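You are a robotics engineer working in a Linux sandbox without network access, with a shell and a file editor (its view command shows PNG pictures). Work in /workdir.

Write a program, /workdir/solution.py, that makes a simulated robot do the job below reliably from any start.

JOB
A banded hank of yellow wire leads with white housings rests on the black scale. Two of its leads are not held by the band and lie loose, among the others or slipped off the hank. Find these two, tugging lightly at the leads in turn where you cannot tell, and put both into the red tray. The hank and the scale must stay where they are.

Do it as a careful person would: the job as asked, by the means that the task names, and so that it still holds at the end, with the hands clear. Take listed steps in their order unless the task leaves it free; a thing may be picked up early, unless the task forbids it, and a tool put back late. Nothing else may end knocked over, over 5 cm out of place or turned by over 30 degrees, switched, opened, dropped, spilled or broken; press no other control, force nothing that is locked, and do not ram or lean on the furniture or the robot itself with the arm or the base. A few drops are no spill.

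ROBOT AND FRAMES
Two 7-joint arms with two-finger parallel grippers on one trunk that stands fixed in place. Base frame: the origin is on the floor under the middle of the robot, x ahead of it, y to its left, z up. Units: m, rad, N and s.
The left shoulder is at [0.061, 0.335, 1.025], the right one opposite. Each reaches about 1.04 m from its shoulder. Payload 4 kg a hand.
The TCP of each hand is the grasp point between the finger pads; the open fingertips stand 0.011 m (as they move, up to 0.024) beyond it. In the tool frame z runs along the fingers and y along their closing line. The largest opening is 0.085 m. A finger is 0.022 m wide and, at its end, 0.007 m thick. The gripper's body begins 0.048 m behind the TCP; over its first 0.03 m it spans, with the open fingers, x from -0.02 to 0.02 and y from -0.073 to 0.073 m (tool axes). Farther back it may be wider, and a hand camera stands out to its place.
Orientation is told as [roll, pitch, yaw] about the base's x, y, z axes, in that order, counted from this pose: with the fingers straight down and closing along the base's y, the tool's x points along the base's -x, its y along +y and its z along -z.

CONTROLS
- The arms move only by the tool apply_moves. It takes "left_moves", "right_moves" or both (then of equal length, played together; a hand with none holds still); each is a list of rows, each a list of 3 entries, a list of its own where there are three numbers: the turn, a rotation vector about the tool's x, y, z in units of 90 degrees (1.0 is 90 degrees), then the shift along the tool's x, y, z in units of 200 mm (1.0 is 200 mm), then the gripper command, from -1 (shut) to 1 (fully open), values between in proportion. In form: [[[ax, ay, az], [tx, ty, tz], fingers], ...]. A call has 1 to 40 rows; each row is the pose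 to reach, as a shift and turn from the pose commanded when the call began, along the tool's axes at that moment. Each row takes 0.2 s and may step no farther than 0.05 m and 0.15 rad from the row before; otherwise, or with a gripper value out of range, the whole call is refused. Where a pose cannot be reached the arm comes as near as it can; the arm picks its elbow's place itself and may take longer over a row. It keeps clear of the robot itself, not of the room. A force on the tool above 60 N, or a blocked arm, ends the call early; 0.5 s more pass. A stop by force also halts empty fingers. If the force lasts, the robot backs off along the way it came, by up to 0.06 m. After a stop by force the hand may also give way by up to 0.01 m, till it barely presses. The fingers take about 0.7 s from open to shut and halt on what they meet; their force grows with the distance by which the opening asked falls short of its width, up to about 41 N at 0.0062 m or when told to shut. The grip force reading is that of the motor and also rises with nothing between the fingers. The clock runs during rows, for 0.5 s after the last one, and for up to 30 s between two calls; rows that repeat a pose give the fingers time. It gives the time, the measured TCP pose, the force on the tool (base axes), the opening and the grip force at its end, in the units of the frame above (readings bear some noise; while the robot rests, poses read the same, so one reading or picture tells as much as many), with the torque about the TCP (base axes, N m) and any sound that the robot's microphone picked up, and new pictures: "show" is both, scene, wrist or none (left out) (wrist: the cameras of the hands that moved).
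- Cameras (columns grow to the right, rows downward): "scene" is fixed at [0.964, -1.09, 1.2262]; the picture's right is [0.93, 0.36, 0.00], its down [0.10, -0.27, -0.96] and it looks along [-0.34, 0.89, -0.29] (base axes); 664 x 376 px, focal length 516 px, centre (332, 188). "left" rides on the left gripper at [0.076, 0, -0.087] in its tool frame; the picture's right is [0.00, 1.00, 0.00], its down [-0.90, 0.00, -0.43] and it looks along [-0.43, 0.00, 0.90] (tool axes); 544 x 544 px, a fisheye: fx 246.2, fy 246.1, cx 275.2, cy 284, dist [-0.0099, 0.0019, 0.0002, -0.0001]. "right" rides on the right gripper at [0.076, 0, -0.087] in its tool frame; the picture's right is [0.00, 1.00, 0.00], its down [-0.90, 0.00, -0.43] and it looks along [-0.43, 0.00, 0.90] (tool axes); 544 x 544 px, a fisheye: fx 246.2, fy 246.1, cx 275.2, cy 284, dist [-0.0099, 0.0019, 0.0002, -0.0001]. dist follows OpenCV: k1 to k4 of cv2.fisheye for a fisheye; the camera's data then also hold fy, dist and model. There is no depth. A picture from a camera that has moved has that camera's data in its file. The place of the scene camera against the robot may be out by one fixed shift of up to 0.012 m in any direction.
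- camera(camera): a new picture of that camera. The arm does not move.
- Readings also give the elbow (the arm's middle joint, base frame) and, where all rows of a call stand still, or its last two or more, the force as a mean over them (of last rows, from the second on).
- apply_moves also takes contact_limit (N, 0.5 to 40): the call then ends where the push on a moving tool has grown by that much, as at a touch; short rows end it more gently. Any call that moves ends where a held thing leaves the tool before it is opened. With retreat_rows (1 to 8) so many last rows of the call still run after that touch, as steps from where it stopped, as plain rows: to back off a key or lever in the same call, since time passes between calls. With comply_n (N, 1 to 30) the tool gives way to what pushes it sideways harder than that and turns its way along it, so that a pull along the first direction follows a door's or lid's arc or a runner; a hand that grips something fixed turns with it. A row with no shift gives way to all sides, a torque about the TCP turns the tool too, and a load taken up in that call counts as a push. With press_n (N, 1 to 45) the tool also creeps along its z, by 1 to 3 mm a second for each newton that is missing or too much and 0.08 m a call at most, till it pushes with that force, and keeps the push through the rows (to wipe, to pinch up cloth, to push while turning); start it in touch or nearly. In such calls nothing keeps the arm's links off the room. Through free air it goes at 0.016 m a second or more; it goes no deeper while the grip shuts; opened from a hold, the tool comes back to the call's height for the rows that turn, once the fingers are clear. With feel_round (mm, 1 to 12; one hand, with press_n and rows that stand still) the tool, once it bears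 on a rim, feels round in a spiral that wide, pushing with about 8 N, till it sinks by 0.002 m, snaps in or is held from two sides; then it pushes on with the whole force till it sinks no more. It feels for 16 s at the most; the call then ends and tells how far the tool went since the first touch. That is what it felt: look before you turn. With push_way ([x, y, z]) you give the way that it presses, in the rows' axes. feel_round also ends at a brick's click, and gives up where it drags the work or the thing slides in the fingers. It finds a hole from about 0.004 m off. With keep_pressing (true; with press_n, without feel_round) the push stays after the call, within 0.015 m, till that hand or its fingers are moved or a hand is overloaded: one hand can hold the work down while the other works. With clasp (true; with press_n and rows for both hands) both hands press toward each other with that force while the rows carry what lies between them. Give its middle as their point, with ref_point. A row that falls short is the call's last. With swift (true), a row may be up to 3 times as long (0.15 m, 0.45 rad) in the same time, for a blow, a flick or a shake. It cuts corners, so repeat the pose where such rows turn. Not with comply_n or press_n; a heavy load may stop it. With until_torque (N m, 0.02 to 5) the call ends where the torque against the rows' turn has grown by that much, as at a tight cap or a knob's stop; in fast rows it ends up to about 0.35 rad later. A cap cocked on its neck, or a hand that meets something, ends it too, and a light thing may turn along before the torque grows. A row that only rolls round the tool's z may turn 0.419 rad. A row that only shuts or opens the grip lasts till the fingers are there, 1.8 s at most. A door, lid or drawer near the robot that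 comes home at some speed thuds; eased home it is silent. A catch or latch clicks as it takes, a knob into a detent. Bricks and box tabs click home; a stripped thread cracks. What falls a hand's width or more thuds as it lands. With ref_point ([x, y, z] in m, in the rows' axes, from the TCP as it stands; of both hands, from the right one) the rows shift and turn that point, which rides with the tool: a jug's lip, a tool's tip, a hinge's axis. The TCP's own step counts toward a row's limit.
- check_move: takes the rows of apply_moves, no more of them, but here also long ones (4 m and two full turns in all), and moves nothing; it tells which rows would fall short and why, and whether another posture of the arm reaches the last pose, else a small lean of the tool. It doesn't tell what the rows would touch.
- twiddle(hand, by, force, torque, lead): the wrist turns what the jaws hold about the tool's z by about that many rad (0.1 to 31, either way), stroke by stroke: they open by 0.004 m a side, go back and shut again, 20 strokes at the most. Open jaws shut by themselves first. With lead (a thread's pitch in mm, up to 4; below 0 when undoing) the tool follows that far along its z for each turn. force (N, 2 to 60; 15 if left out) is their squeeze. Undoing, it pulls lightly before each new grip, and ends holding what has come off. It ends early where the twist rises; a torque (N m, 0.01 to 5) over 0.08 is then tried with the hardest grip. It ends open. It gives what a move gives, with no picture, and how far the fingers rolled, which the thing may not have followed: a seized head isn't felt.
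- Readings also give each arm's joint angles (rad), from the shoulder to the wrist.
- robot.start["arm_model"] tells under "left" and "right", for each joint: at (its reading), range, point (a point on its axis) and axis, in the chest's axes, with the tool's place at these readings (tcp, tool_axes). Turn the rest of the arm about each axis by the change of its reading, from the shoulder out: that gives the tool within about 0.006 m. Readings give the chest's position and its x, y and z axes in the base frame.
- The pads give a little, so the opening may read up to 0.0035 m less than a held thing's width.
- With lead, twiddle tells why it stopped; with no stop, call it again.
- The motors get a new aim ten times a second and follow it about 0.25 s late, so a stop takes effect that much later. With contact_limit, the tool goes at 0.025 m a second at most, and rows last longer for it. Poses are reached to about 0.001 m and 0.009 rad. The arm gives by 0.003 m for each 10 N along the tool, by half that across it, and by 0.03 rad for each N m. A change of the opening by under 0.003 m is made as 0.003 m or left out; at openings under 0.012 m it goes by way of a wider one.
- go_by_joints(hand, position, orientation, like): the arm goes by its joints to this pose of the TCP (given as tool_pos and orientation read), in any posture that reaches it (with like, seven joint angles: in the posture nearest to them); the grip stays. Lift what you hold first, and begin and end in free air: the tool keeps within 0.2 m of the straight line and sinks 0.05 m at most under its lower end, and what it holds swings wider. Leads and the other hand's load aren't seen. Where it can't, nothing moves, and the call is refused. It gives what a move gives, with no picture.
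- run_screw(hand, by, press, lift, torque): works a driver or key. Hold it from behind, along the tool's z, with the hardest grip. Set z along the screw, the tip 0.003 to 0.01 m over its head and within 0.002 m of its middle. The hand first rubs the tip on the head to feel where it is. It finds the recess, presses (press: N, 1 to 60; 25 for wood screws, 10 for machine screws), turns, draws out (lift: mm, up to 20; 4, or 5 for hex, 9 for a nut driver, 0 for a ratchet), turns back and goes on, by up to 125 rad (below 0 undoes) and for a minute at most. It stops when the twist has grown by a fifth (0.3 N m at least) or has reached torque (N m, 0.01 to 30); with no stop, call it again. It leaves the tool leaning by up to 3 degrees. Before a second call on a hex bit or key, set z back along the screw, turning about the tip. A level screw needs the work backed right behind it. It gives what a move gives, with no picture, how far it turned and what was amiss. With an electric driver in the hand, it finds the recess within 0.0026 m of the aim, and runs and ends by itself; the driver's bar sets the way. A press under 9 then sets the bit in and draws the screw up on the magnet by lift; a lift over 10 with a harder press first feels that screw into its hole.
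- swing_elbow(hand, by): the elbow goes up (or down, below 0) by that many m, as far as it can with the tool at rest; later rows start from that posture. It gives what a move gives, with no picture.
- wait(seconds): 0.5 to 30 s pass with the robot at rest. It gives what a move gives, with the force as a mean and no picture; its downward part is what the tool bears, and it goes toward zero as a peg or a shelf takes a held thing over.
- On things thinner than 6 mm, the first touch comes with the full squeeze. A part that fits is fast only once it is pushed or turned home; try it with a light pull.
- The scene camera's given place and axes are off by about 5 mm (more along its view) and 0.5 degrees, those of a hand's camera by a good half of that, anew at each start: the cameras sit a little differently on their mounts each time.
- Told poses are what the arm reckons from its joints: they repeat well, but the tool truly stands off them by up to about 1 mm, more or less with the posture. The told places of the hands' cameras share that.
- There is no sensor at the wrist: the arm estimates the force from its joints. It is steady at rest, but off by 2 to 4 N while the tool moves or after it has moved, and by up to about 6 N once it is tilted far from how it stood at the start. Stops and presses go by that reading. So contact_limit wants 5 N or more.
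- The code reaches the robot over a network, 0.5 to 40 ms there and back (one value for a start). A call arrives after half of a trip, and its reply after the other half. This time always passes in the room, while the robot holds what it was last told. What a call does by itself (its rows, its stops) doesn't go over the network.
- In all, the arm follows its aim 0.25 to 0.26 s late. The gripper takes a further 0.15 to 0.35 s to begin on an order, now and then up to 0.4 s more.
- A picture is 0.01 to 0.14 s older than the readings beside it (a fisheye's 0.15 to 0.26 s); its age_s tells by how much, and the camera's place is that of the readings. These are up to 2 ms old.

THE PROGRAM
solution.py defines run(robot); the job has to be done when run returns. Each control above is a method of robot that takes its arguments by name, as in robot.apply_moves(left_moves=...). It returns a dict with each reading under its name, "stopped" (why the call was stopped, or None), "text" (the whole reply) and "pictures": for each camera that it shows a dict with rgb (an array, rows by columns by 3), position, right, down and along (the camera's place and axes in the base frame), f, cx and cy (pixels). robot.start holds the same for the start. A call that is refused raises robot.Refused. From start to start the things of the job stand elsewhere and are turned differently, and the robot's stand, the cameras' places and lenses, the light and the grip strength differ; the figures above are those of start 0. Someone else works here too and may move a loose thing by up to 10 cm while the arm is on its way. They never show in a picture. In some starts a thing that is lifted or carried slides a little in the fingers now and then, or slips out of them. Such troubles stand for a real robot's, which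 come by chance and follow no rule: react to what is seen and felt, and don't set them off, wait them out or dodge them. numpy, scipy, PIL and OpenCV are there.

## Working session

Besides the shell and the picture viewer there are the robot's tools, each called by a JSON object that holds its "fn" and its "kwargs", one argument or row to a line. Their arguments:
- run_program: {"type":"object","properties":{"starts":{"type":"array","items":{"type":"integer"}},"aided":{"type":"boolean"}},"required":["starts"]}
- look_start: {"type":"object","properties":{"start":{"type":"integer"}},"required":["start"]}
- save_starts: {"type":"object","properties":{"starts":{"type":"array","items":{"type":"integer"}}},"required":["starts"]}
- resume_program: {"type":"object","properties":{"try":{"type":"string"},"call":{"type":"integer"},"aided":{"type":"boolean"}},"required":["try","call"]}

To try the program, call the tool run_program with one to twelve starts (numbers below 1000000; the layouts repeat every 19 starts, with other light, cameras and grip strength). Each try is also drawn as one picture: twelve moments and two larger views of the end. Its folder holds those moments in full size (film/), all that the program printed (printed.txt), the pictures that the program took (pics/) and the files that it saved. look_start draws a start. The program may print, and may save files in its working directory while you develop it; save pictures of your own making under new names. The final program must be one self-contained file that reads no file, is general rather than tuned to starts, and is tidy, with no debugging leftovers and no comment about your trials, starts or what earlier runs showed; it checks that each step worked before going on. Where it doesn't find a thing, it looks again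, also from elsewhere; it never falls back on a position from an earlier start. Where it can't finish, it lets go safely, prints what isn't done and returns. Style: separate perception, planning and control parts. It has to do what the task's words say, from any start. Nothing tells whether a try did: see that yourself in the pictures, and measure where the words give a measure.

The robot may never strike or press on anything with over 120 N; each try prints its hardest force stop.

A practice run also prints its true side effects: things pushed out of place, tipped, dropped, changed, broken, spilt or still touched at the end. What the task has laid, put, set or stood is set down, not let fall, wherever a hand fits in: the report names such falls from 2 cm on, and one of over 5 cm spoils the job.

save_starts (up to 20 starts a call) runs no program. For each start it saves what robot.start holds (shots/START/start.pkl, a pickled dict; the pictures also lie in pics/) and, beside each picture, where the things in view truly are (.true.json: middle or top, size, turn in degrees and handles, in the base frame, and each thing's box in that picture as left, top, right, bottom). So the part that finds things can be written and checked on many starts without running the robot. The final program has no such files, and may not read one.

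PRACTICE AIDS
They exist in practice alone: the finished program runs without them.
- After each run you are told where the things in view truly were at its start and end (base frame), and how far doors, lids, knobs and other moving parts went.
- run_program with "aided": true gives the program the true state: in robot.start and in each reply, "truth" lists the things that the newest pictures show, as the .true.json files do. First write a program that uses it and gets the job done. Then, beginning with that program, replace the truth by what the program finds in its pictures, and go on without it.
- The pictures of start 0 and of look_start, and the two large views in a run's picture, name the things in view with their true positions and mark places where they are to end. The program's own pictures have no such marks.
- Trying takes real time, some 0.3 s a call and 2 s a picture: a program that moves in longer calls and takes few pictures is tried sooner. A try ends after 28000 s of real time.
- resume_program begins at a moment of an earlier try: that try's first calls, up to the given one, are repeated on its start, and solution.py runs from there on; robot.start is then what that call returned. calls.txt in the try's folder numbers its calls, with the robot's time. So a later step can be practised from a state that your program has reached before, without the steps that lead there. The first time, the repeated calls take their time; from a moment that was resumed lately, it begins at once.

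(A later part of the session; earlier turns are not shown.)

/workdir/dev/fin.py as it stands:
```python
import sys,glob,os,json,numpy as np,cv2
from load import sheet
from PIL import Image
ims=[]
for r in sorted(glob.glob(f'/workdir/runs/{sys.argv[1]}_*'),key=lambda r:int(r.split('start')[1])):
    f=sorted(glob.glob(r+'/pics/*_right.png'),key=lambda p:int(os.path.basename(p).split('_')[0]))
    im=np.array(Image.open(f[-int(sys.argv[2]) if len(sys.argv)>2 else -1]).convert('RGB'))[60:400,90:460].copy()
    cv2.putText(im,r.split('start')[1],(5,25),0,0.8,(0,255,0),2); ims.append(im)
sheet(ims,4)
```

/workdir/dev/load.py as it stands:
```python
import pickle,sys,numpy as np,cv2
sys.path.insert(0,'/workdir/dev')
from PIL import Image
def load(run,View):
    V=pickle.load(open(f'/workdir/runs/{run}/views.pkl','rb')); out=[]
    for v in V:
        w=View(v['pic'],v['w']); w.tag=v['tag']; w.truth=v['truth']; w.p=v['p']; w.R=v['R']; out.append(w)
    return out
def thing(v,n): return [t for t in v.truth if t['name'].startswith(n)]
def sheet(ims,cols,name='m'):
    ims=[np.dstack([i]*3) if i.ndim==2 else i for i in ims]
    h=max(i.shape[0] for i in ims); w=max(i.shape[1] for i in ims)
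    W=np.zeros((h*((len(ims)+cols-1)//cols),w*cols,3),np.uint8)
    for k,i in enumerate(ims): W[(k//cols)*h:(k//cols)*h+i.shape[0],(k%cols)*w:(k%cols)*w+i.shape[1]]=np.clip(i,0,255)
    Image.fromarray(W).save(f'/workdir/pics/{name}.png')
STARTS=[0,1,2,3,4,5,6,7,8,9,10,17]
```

View /workdir/pics/m.png

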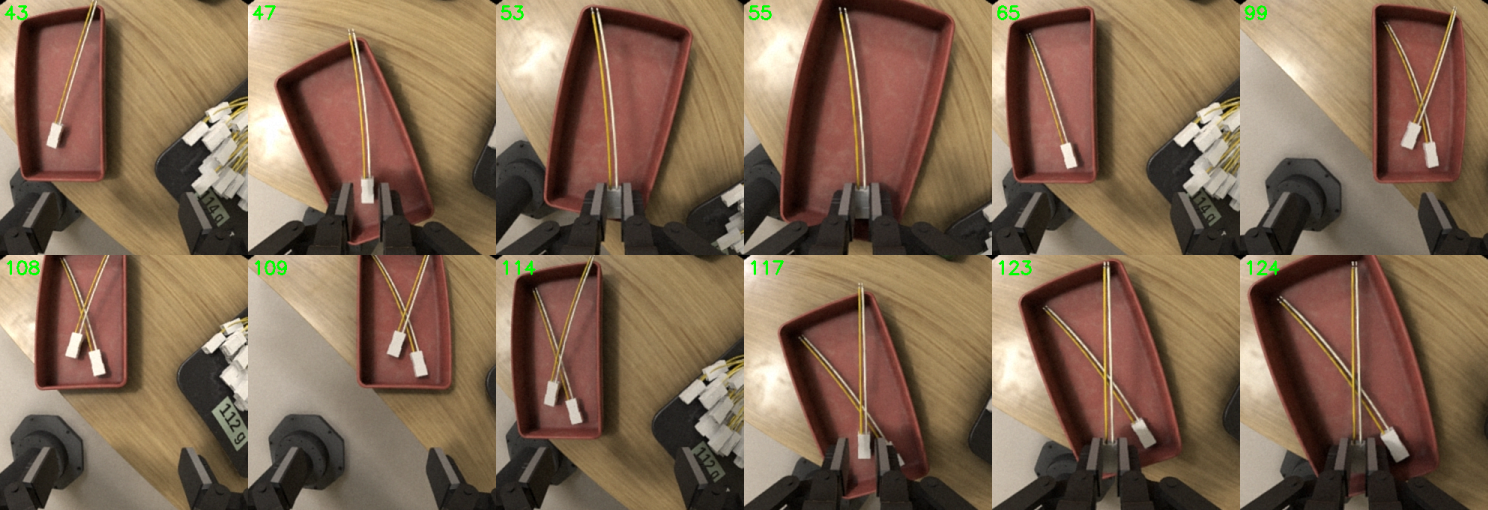

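{"fn": "run_program", "kwargs": {
  "starts": [209010,228011,247012,266013,285014,304015,323016,342017,361018]
}}

```text
start 209010: the program ran to its end; ended at 201 s after 100 calls; force stops 0; side effects: none; picture: runs/015_start209010/film.png
truly, at the start (base frame, m): flexible wire lead middle [0.772, -0.139, 0.792], turned -38.0 degrees; rework tray middle [0.703, 0.11, 0.763], turned 164.0 degrees; flexible wire lead middle [0.724, -0.064, 0.788], turned -87.0 degrees; banded lead hank middle [0.835, -0.1, 0.787], turned -90.0 degrees; parts scale middle [0.8, -0.11, 0.759], turned -90.0 degrees; parts scale tare button middle [0.714, -0.165, 0.769], slid to -0.0 (shut 0.0, open 0.002)
truly, at the end (base frame, m): flexible wire lead middle [0.652, 0.145, 0.759], turned -131.0 degrees; rework tray middle [0.703, 0.11, 0.763], turned 164.0 degrees; flexible wire lead middle [0.641, 0.111, 0.758], turned -89.0 degrees; banded lead hank middle [0.836, -0.1, 0.787], turned -90.0 degrees; parts scale middle [0.8, -0.11, 0.759], turned -90.0 degrees; parts scale tare button middle [0.714, -0.165, 0.769], slid to -0.0 (shut 0.0, open 0.002); pass tray middle [0.903, 0.153, 0.763], turned -90.0 degrees; checker test key middle [0.988, 0.015, 0.794], slid to -0.0 (shut 0.0, open 0.003); clip checker middle [1.015, 0.015, 0.778], turned -90.0 degrees
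truly, parts that move: parts scale tare button slides from 0 (shut) to 2 (open) mm: -0 at the start, -0 to -0 on the way, -0 at the end; checker test key slides from 0 (shut) to 3 (open) mm: -0 at the start, -0 to -0 on the way, -0 at the end; checker power switch turns from -12 (shut) to 12 (open) degrees: -12 at the start, -12 to -12 on the way, -12 at the end
Both loose leads are in the red tray.

start 228011: the program ran to its end; ended at 200 s after 98 calls; force stops 0; side effects: none; picture: runs/015_start228011/film.png
truly, at the start (base frame, m): flexible wire lead middle [0.722, -0.139, 0.792], turned -38.0 degrees; rework tray middle [0.74, 0.093, 0.763], turned 85.0 degrees; flexible wire lead middle [0.674, -0.064, 0.788], turned -87.0 degrees; banded lead hank middle [0.785, -0.1, 0.787], turned -90.0 degrees; parts scale middle [0.75, -0.11, 0.759], turned -90.0 degrees; parts scale tare button middle [0.664, -0.165, 0.769], slid to -0.0 (shut 0.0, open 0.002)
truly, at the end (base frame, m): flexible wire lead middle [0.755, 0.113, 0.759], turned 10.0 degrees; rework tray middle [0.741, 0.175, 0.763], turned 85.0 degrees; flexible wire lead middle [0.721, 0.116, 0.758], turned -18.0 degrees; banded lead hank middle [0.786, -0.1, 0.787], turned -90.0 degrees; parts scale middle [0.75, -0.11, 0.759], turned -90.0 degrees; pass tray middle [0.853, 0.153, 0.763], turned -90.0 degrees; checker power switch middle [0.938, 0.053, 0.791], turned to -12.0 degrees (shut -12.0, open 12.0); checker test key middle [0.938, 0.015, 0.794], slid to -0.0 (shut 0.0, open 0.003); clip checker middle [0.965, 0.015, 0.778], turned -90.0 degrees; parts scale tare button middle [0.664, -0.165, 0.769], slid to -0.0 (shut 0.0, open 0.002); small bag of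 terminal locks middle [1.126, 0.274, 0.759]; insulating tape roll middle [1.15, 0.01, 0.763], turned -90.0 degrees; insulating tape roll middle [1.155, -0.057, 0.763], turned -90.0 degrees; flexible wire lead middle [0.891, 0.486, 0.754], turned 80.0 degrees; retainer clip middle [0.99, 0.46, 0.752], turned -80.0 degrees; smoky storage box middle [1.185, -0.065, 0.825], turned -90.0 degrees
truly, parts that move: parts scale tare button slides from 0 (shut) to 2 (open) mm: -0 at the start, -0 to -0 on the way, -0 at the end; checker test key slides from 0 (shut) to 3 (open) mm: -0 at the start, -0 to -0 on the way, -0 at the end; checker power switch turns from -12 (shut) to 12 (open) degrees: -12 at the start, -12 to -12 on the way, -12 at the end
Both loose leads are in the red tray.

start 247012: the program ran to its end; ended at 195 s after 100 calls; force stops 0; side effects: none; picture: runs/015_start247012/film.png
truly, at the start (base frame, m): flexible wire lead middle [0.722, -0.189, 0.792], turned -38.0 degrees; rework tray middle [0.693, 0.036, 0.763], turned -82.0 degrees; flexible wire lead middle [0.674, -0.114, 0.788], turned -87.0 degrees; banded lead hank middle [0.785, -0.15, 0.787], turned -90.0 degrees; parts scale middle [0.75, -0.16, 0.759], turned -90.0 degrees; parts scale tare button middle [0.664, -0.215, 0.769], slid to -0.0 (shut 0.0, open 0.002); pass tray middle [0.853, 0.103, 0.763], turned -90.0 degrees
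truly, at the end (base frame, m): flexible wire lead middle [0.717, -0.023, 0.759], turned 25.0 degrees; rework tray middle [0.693, 0.036, 0.763], turned -82.0 degrees; flexible wire lead middle [0.687, -0.028, 0.758], turned -11.0 degrees; banded lead hank middle [0.785, -0.149, 0.787], turned -90.0 degrees; parts scale middle [0.75, -0.16, 0.759], turned -90.0 degrees; checker test key middle [0.938, -0.035, 0.794], slid to -0.0 (shut 0.0, open 0.003); checker power switch middle [0.938, 0.003, 0.791], turned to -12.0 degrees (shut -12.0, open 12.0); pass tray middle [0.853, 0.103, 0.763], turned -90.0 degrees; clip checker middle [0.965, -0.035, 0.778], turned -90.0 degrees; parts scale tare button middle [0.664, -0.215, 0.769], slid to -0.0 (shut 0.0, open 0.002); insulating tape roll middle [1.15, -0.04, 0.763], turned -90.0 degrees; insulating tape roll middle [1.155, -0.107, 0.763], turned -90.0 degrees; smoky storage box middle [1.185, -0.115, 0.825], turned -90.0 degrees
truly, parts that move: parts scale tare button slides from 0 (shut) to 2 (open) mm: -0 at the start, -0 to -0 on the way, -0 at the end; checker test key slides from 0 (shut) to 3 (open) mm: -0 at the start, -0 to -0 on the way, -0 at the end; checker power switch turns from -12 (shut) to 12 (open) degrees: -12 at the start, -12 to -12 on the way, -12 at the end
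Both loose leads are in the red tray.

start 266013: the program ran to its end; ended at 192 s after 100 calls; force stops 0; side effects: none; picture: runs/015_start266013/film.png
truly, at the start (base frame, m): flexible wire lead middle [0.722, -0.139, 0.792], turned -38.0 degrees; rework tray middle [0.6, 0.137, 0.763], turned -87.0 degrees; flexible wire lead middle [0.674, -0.064, 0.788], turned -87.0 degrees; banded lead hank middle [0.785, -0.1, 0.787], turned -90.0 degrees; parts scale middle [0.75, -0.11, 0.759], turned -90.0 degrees; parts scale tare button middle [0.664, -0.165, 0.769], slid to -0.0 (shut 0.0, open 0.002)
truly, at the end (base frame, m): flexible wire lead middle [0.618, 0.077, 0.759], turned 20.0 degrees; rework tray middle [0.6, 0.137, 0.763], turned -87.0 degrees; flexible wire lead middle [0.587, 0.074, 0.758], turned -16.0 degrees; banded lead hank middle [0.786, -0.099, 0.787], turned -90.0 degrees; parts scale middle [0.75, -0.11, 0.759], turned -90.0 degrees; parts scale tare button middle [0.664, -0.165, 0.769], slid to -0.0 (shut 0.0, open 0.002); pass tray middle [0.853, 0.153, 0.763], turned -90.0 degrees; checker power switch middle [0.938, 0.053, 0.791], turned to -12.0 degrees (shut -12.0, open 12.0); checker test key middle [0.938, 0.015, 0.794], slid to -0.0 (shut 0.0, open 0.003); clip checker middle [0.965, 0.015, 0.778], turned -90.0 degrees
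truly, parts that move: parts scale tare button slides from 0 (shut) to 2 (open) mm: -0 at the start, -0 to -0 on the way, -0 at the end; checker test key slides from 0 (shut) to 3 (open) mm: -0 at the start, -0 to -0 on the way, -0 at the end; checker power switch turns from -12 (shut) to 12 (open) degrees: -12 at the start, -12 to -12 on the way, -12 at the end
Both loose leads are in the red tray.

start 285014: the program ran to its end; ended at 203 s after 100 calls; force stops 0; side effects: none; picture: runs/015_start285014/film.png
truly, at the start (base frame, m): flexible wire lead middle [0.672, -0.139, 0.792], turned -38.0 degrees; rework tray middle [0.603, 0.072, 0.763], turned -33.0 degrees; flexible wire lead middle [0.624, -0.064, 0.788], turned -87.0 degrees; banded lead hank middle [0.735, -0.1, 0.787], turned -90.0 degrees; parts scale middle [0.7, -0.11, 0.759], turned -90.0 degrees; parts scale tare button middle [0.614, -0.165, 0.769], slid to -0.0 (shut 0.0, open 0.002); pass tray middle [0.803, 0.153, 0.763], turned -90.0 degrees
truly, at the end (base frame, m): flexible wire lead middle [0.56, 0.12, 0.759], turned -149.0 degrees; rework tray middle [0.603, 0.072, 0.763], turned -33.0 degrees; flexible wire lead middle [0.544, 0.094, 0.758], turned -103.0 degrees; banded lead hank middle [0.735, -0.099, 0.787], turned -90.0 degrees; parts scale middle [0.7, -0.11, 0.759], turned -90.0 degrees; parts scale tare button middle [0.614, -0.165, 0.769], slid to -0.0 (shut 0.0, open 0.002); pass tray middle [0.803, 0.153, 0.763], turned -90.0 degrees; checker power switch middle [0.888, 0.053, 0.791], turned to -12.0 degrees (shut -12.0, open 12.0); checker test key middle [0.888, 0.015, 0.794], slid to -0.0 (shut 0.0, open 0.003); clip checker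 middle [0.915, 0.015, 0.778], turned -90.0 degrees
truly, parts that move: parts scale tare button slides from 0 (shut) to 2 (open) mm: -0 at the start, -0 to -0 on the way, -0 at the end; checker test key slides from 0 (shut) to 3 (open) mm: -0 at the start, -0 to -0 on the way, -0 at the end; checker power switch turns from -12 (shut) to 12 (open) degrees: -12 at the start, -12 to -12 on the way, -12 at the end
Both loose leads are in the red tray.

start 304015: the program ran to its end; ended at 194 s after 100 calls; force stops 0; side effects: none; picture: runs/015_start304015/film.png
truly, at the start (base frame, m): flexible wire lead middle [0.722, -0.139, 0.792], turned -38.0 degrees; rework tray middle [0.615, 0.128, 0.763], turned -92.0 degrees; flexible wire lead middle [0.674, -0.064, 0.788], turned -87.0 degrees; banded lead hank middle [0.785, -0.1, 0.787], turned -90.0 degrees; parts scale middle [0.75, -0.11, 0.759], turned -90.0 degrees; parts scale tare button middle [0.664, -0.165, 0.769], slid to -0.0 (shut 0.0, open 0.002)
truly, at the end (base frame, m): flexible wire lead middle [0.629, 0.066, 0.759], turned 12.0 degrees; rework tray middle [0.615, 0.128, 0.763], turned -92.0 degrees; flexible wire lead middle [0.598, 0.066, 0.758], turned -20.0 degrees; banded lead hank middle [0.785, -0.1, 0.787], turned -90.0 degrees; parts scale middle [0.75, -0.11, 0.759], turned -90.0 degrees; parts scale tare button middle [0.664, -0.165, 0.769], slid to -0.0 (shut 0.0, open 0.002); pass tray middle [0.853, 0.153, 0.763], turned -90.0 degrees; checker power switch middle [0.938, 0.053, 0.791], turned to -12.0 degrees (shut -12.0, open 12.0); checker test key middle [0.938, 0.015, 0.794], slid to -0.0 (shut 0.0, open 0.003); clip checker middle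 [0.965, 0.015, 0.778], turned -90.0 degrees
truly, parts that move: parts scale tare button slides from 0 (shut) to 2 (open) mm: -0 at the start, -0 to -0 on the way, -0 at the end; checker test key slides from 0 (shut) to 3 (open) mm: -0 at the start, -0 to -0 on the way, -0 at the end; checker power switch turns from -12 (shut) to 12 (open) degrees: -12 at the start, -12 to -12 on the way, -12 at the end
Both loose leads are in the red tray.

start 323016: the program ran to its end; ended at 197 s after 100 calls; force stops 0; side effects: none; picture: runs/015_start323016/film.png
truly, at the start (base frame, m): flexible wire lead middle [0.672, -0.138, 0.792], turned -38.0 degrees; rework tray middle [0.634, 0.086, 0.763], turned -112.0 degrees; flexible wire lead middle [0.624, -0.064, 0.788], turned -87.0 degrees; banded lead hank middle [0.735, -0.099, 0.787], turned -90.0 degrees; parts scale middle [0.7, -0.11, 0.759], turned -90.0 degrees; parts scale tare button middle [0.614, -0.165, 0.769], slid to -0.0 (shut 0.0, open 0.002); pass tray middle [0.803, 0.153, 0.763], turned -90.0 degrees
truly, at the end (base frame, m): flexible wire lead middle [0.625, 0.024, 0.759], turned -4.0 degrees; rework tray middle [0.634, 0.086, 0.763], turned -112.0 degrees; flexible wire lead middle [0.597, 0.035, 0.758], turned -39.0 degrees; banded lead hank middle [0.735, -0.099, 0.787], turned -90.0 degrees; parts scale middle [0.7, -0.11, 0.759], turned -90.0 degrees; parts scale tare button middle [0.614, -0.165, 0.769], slid to -0.0 (shut 0.0, open 0.002); checker test key middle [0.888, 0.015, 0.794], slid to -0.0 (shut 0.0, open 0.003); checker power switch middle [0.888, 0.053, 0.791], turned to -12.0 degrees (shut -12.0, open 12.0); pass tray middle [0.803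, 0.153, 0.763], turned -90.0 degrees; clip checker middle [0.915, 0.015, 0.778], turned -90.0 degrees
truly, parts that move: parts scale tare button slides from 0 (shut) to 2 (open) mm: -0 at the start, -0 to -0 on the way, -0 at the end; checker test key slides from 0 (shut) to 3 (open) mm: -0 at the start, -0 to -0 on the way, -0 at the end; checker power switch turns from -12 (shut) to 12 (open) degrees: -12 at the start, -12 to -12 on the way, -12 at the end
Both loose leads are in the red tray.

start 342017: the program ran to its end; ended at 198 s after 100 calls; force stops 0; side effects: none; picture: runs/015_start342017/film.png
truly, at the start (base frame, m): flexible wire lead middle [0.772, -0.089, 0.792], turned -38.0 degrees; rework tray middle [0.726, 0.13, 0.763], turned -144.0 degrees; flexible wire lead middle [0.724, -0.014, 0.788], turned -87.0 degrees; banded lead hank middle [0.835, -0.05, 0.787], turned -90.0 degrees; parts scale middle [0.8, -0.06, 0.759], turned -90.0 degrees; parts scale tare button middle [0.714, -0.115, 0.769], slid to -0.0 (shut 0.0, open 0.002)
truly, at the end (base frame, m): flexible wire lead middle [0.687, 0.08, 0.759], turned -40.0 degrees; rework tray middle [0.726, 0.129, 0.763], turned -143.0 degrees; flexible wire lead middle [0.669, 0.103, 0.758], turned -73.0 degrees; banded lead hank middle [0.836, -0.05, 0.787], turned -90.0 degrees; parts scale middle [0.8, -0.06, 0.759], turned -90.0 degrees; parts scale tare button middle [0.714, -0.115, 0.769], slid to -0.0 (shut 0.0, open 0.002); pass tray middle [0.903, 0.203, 0.763], turned -90.0 degrees; checker test key middle [0.988, 0.065, 0.794], slid to -0.0 (shut 0.0, open 0.003); checker power switch middle [0.988, 0.103, 0.791], turned to -12.0 degrees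 (shut -12.0, open 12.0); clip checker middle [1.015, 0.065, 0.778], turned -90.0 degrees
truly, parts that move: parts scale tare button slides from 0 (shut) to 2 (open) mm: -0 at the start, -0 to -0 on the way, -0 at the end; checker test key slides from 0 (shut) to 3 (open) mm: -0 at the start, -0 to -0 on the way, -0 at the end; checker power switch turns from -12 (shut) to 12 (open) degrees: -12 at the start, -12 to -12 on the way, -12 at the end
Both loose leads are in the red tray.

start 361018: the program ran to its end; ended at 201 s after 101 calls; force stops 0; side effects: none; picture: runs/015_start361018/film.png
truly, at the start (base frame, m): flexible wire lead middle [0.672, -0.139, 0.792], turned -38.0 degrees; rework tray middle [0.594, 0.072, 0.763], turned -30.0 degrees; flexible wire lead middle [0.624, -0.064, 0.788], turned -87.0 degrees; banded lead hank middle [0.735, -0.1, 0.787], turned -90.0 degrees; parts scale middle [0.7, -0.11, 0.759], turned -90.0 degrees; parts scale tare button middle [0.614, -0.165, 0.769], slid to -0.0 (shut 0.0, open 0.002); pass tray middle [0.803, 0.153, 0.763], turned -90.0 degrees
truly, at the end (base frame, m): flexible wire lead middle [0.607, 0.129, 0.759], turned -146.0 degrees; rework tray middle [0.654, 0.082, 0.763], turned -29.0 degrees; flexible wire lead middle [0.592, 0.1, 0.758], turned -98.0 degrees; banded lead hank middle [0.735, -0.1, 0.787], turned -90.0 degrees; parts scale middle [0.7, -0.11, 0.759], turned -90.0 degrees; parts scale tare button middle [0.614, -0.165, 0.769], slid to -0.0 (shut 0.0, open 0.002); pass tray middle [0.803, 0.153, 0.763], turned -90.0 degrees; checker power switch middle [0.888, 0.053, 0.791], turned to -12.0 degrees (shut -12.0, open 12.0); checker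 test key middle [0.888, 0.015, 0.794], slid to -0.0 (shut 0.0, open 0.003); clip checker middle [0.915, 0.015, 0.778], turned -90.0 degrees
truly, parts that move: parts scale tare button slides from 0 (shut) to 2 (open) mm: -0 at the start, -0 to -0 on the way, -0 at the end; checker test key slides from 0 (shut) to 3 (open) mm: -0 at the start, -0 to -0 on the way, -0 at the end; checker power switch turns from -12 (shut) to 12 (open) degrees: -12 at the start, -12 to -12 on the way, -12 at the end
Both loose leads are in the red tray.
```

```bash
cd /workdir/dev; python fin.py 015; cd ..; md5sum solution.py dev/sol.py; python - <<'E'
from PIL import Image
im=Image.open('/workdir/runs/015_start361018/film.png'); print(im.size); im.thumbnail((1300,1300)); im.save('/workdir/pics/f.png')
E
```

```text
7101b9001597964c9f79942ce9e2aadc  solution.py
7101b9001597964c9f79942ce9e2aadc  dev/sol.py
(1280, 1000)
```

View /workdir/pics/m.png

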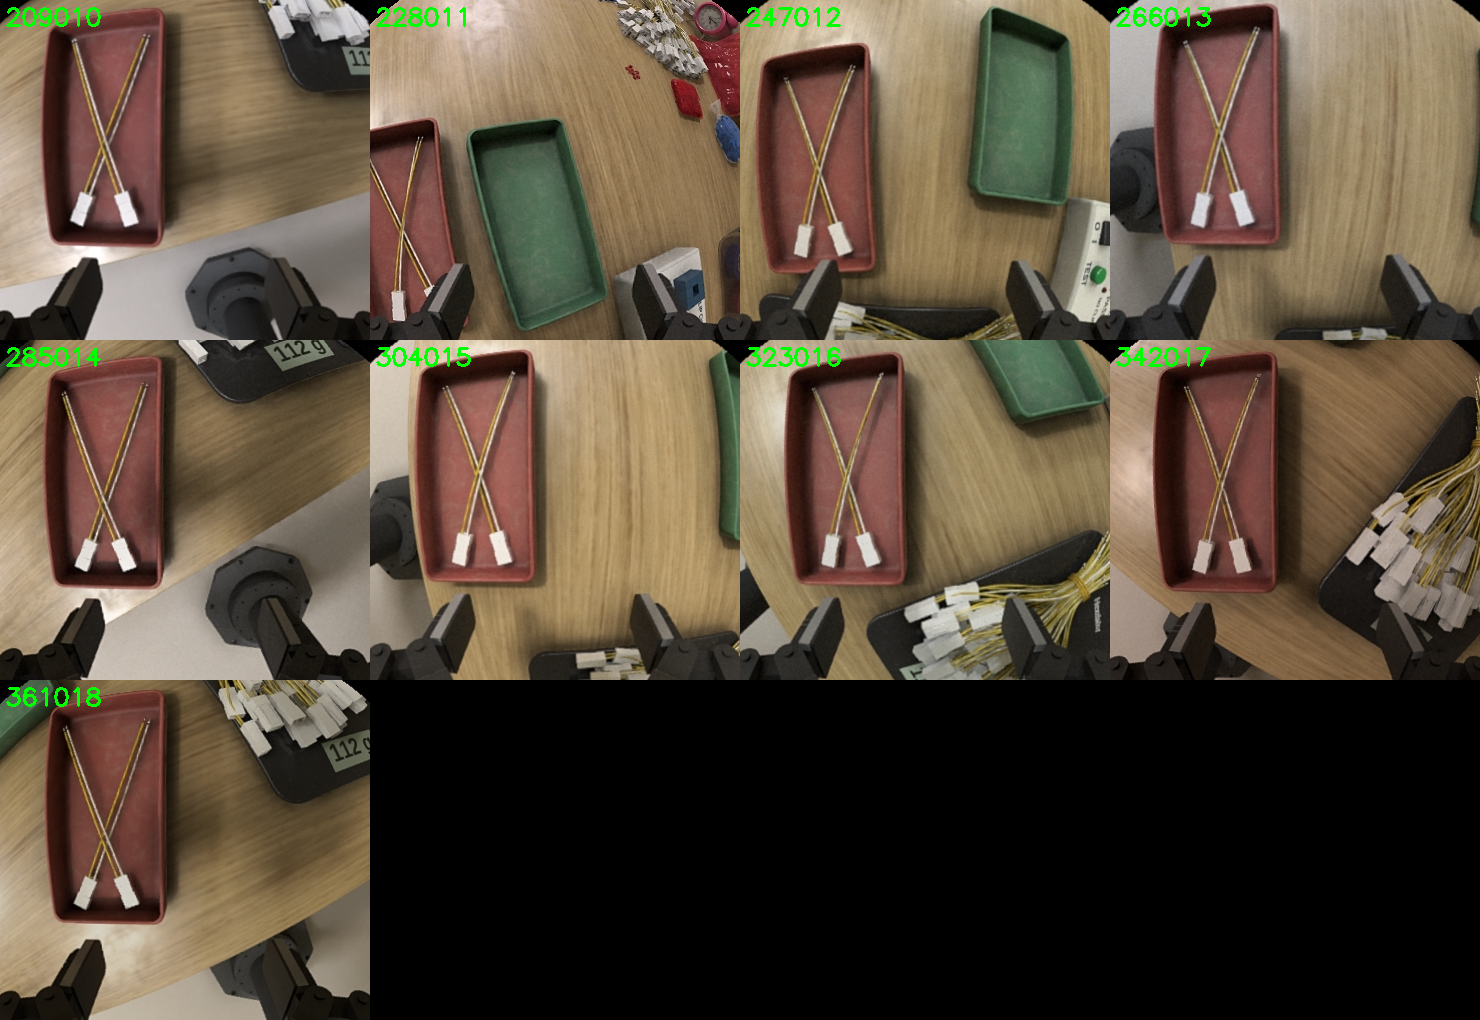

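View /workdir/pics/f.png

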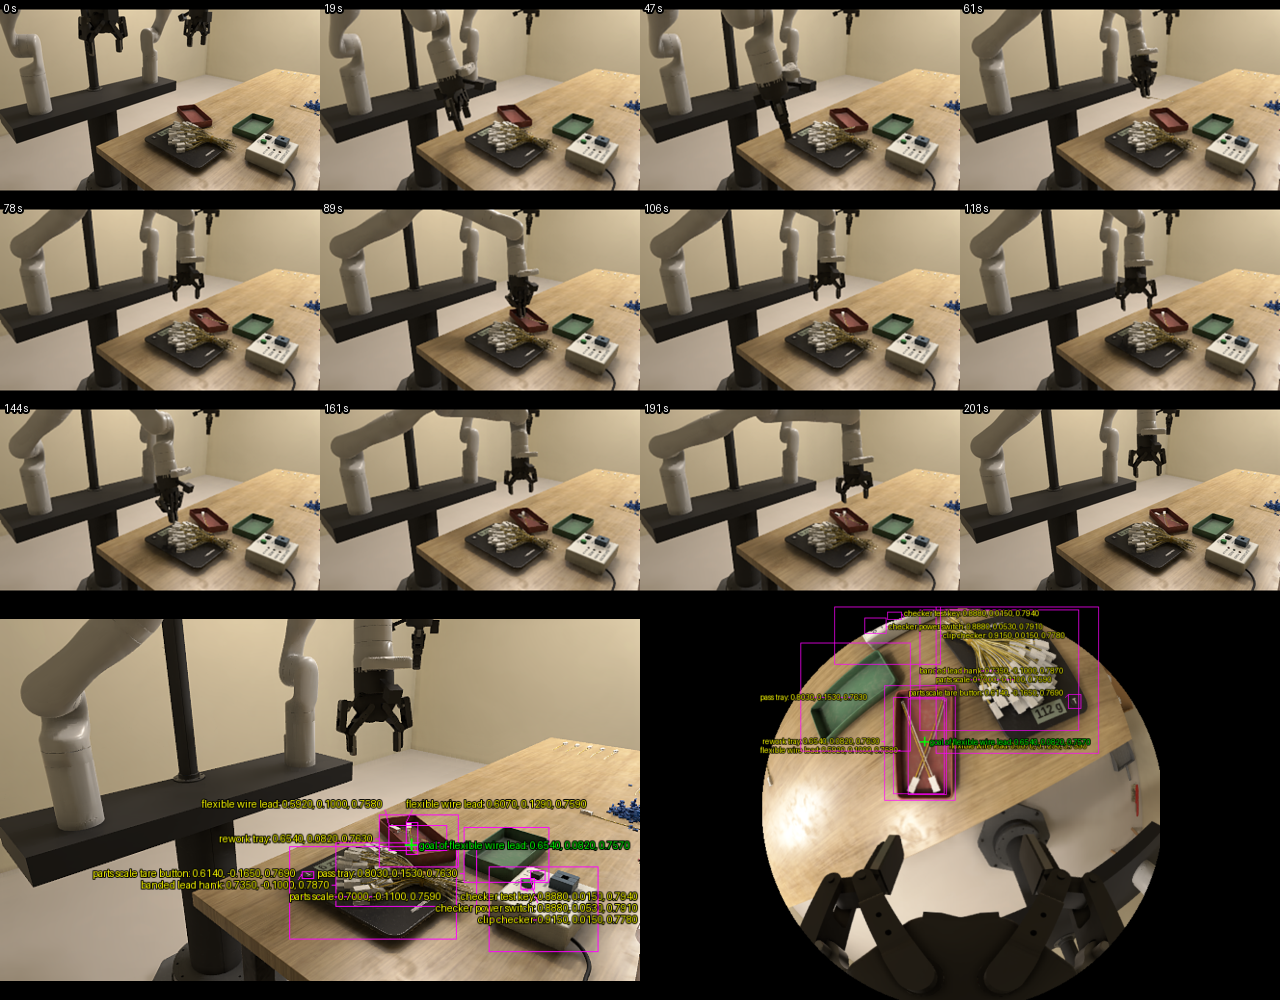

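```bash
cd /workdir; python - <<'E'
from PIL import Image
import glob
f=sorted(glob.glob('/workdir/runs/015_start228011/pics/*_right.png'))
im=Image.new('RGB',(1088,544))
for k,i in enumerate((-5,-1)): im.paste(Image.open(f[i]).convert('RGB'),(544*k,0))
im.save('pics/m.png')
E
```

```text
(no output)
```

View /workdir/pics/m.png

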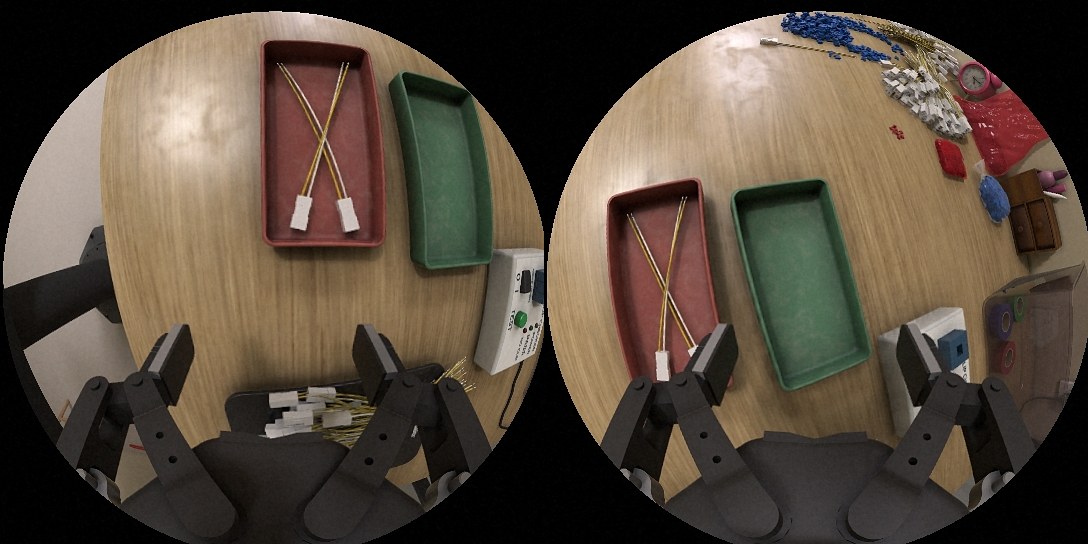

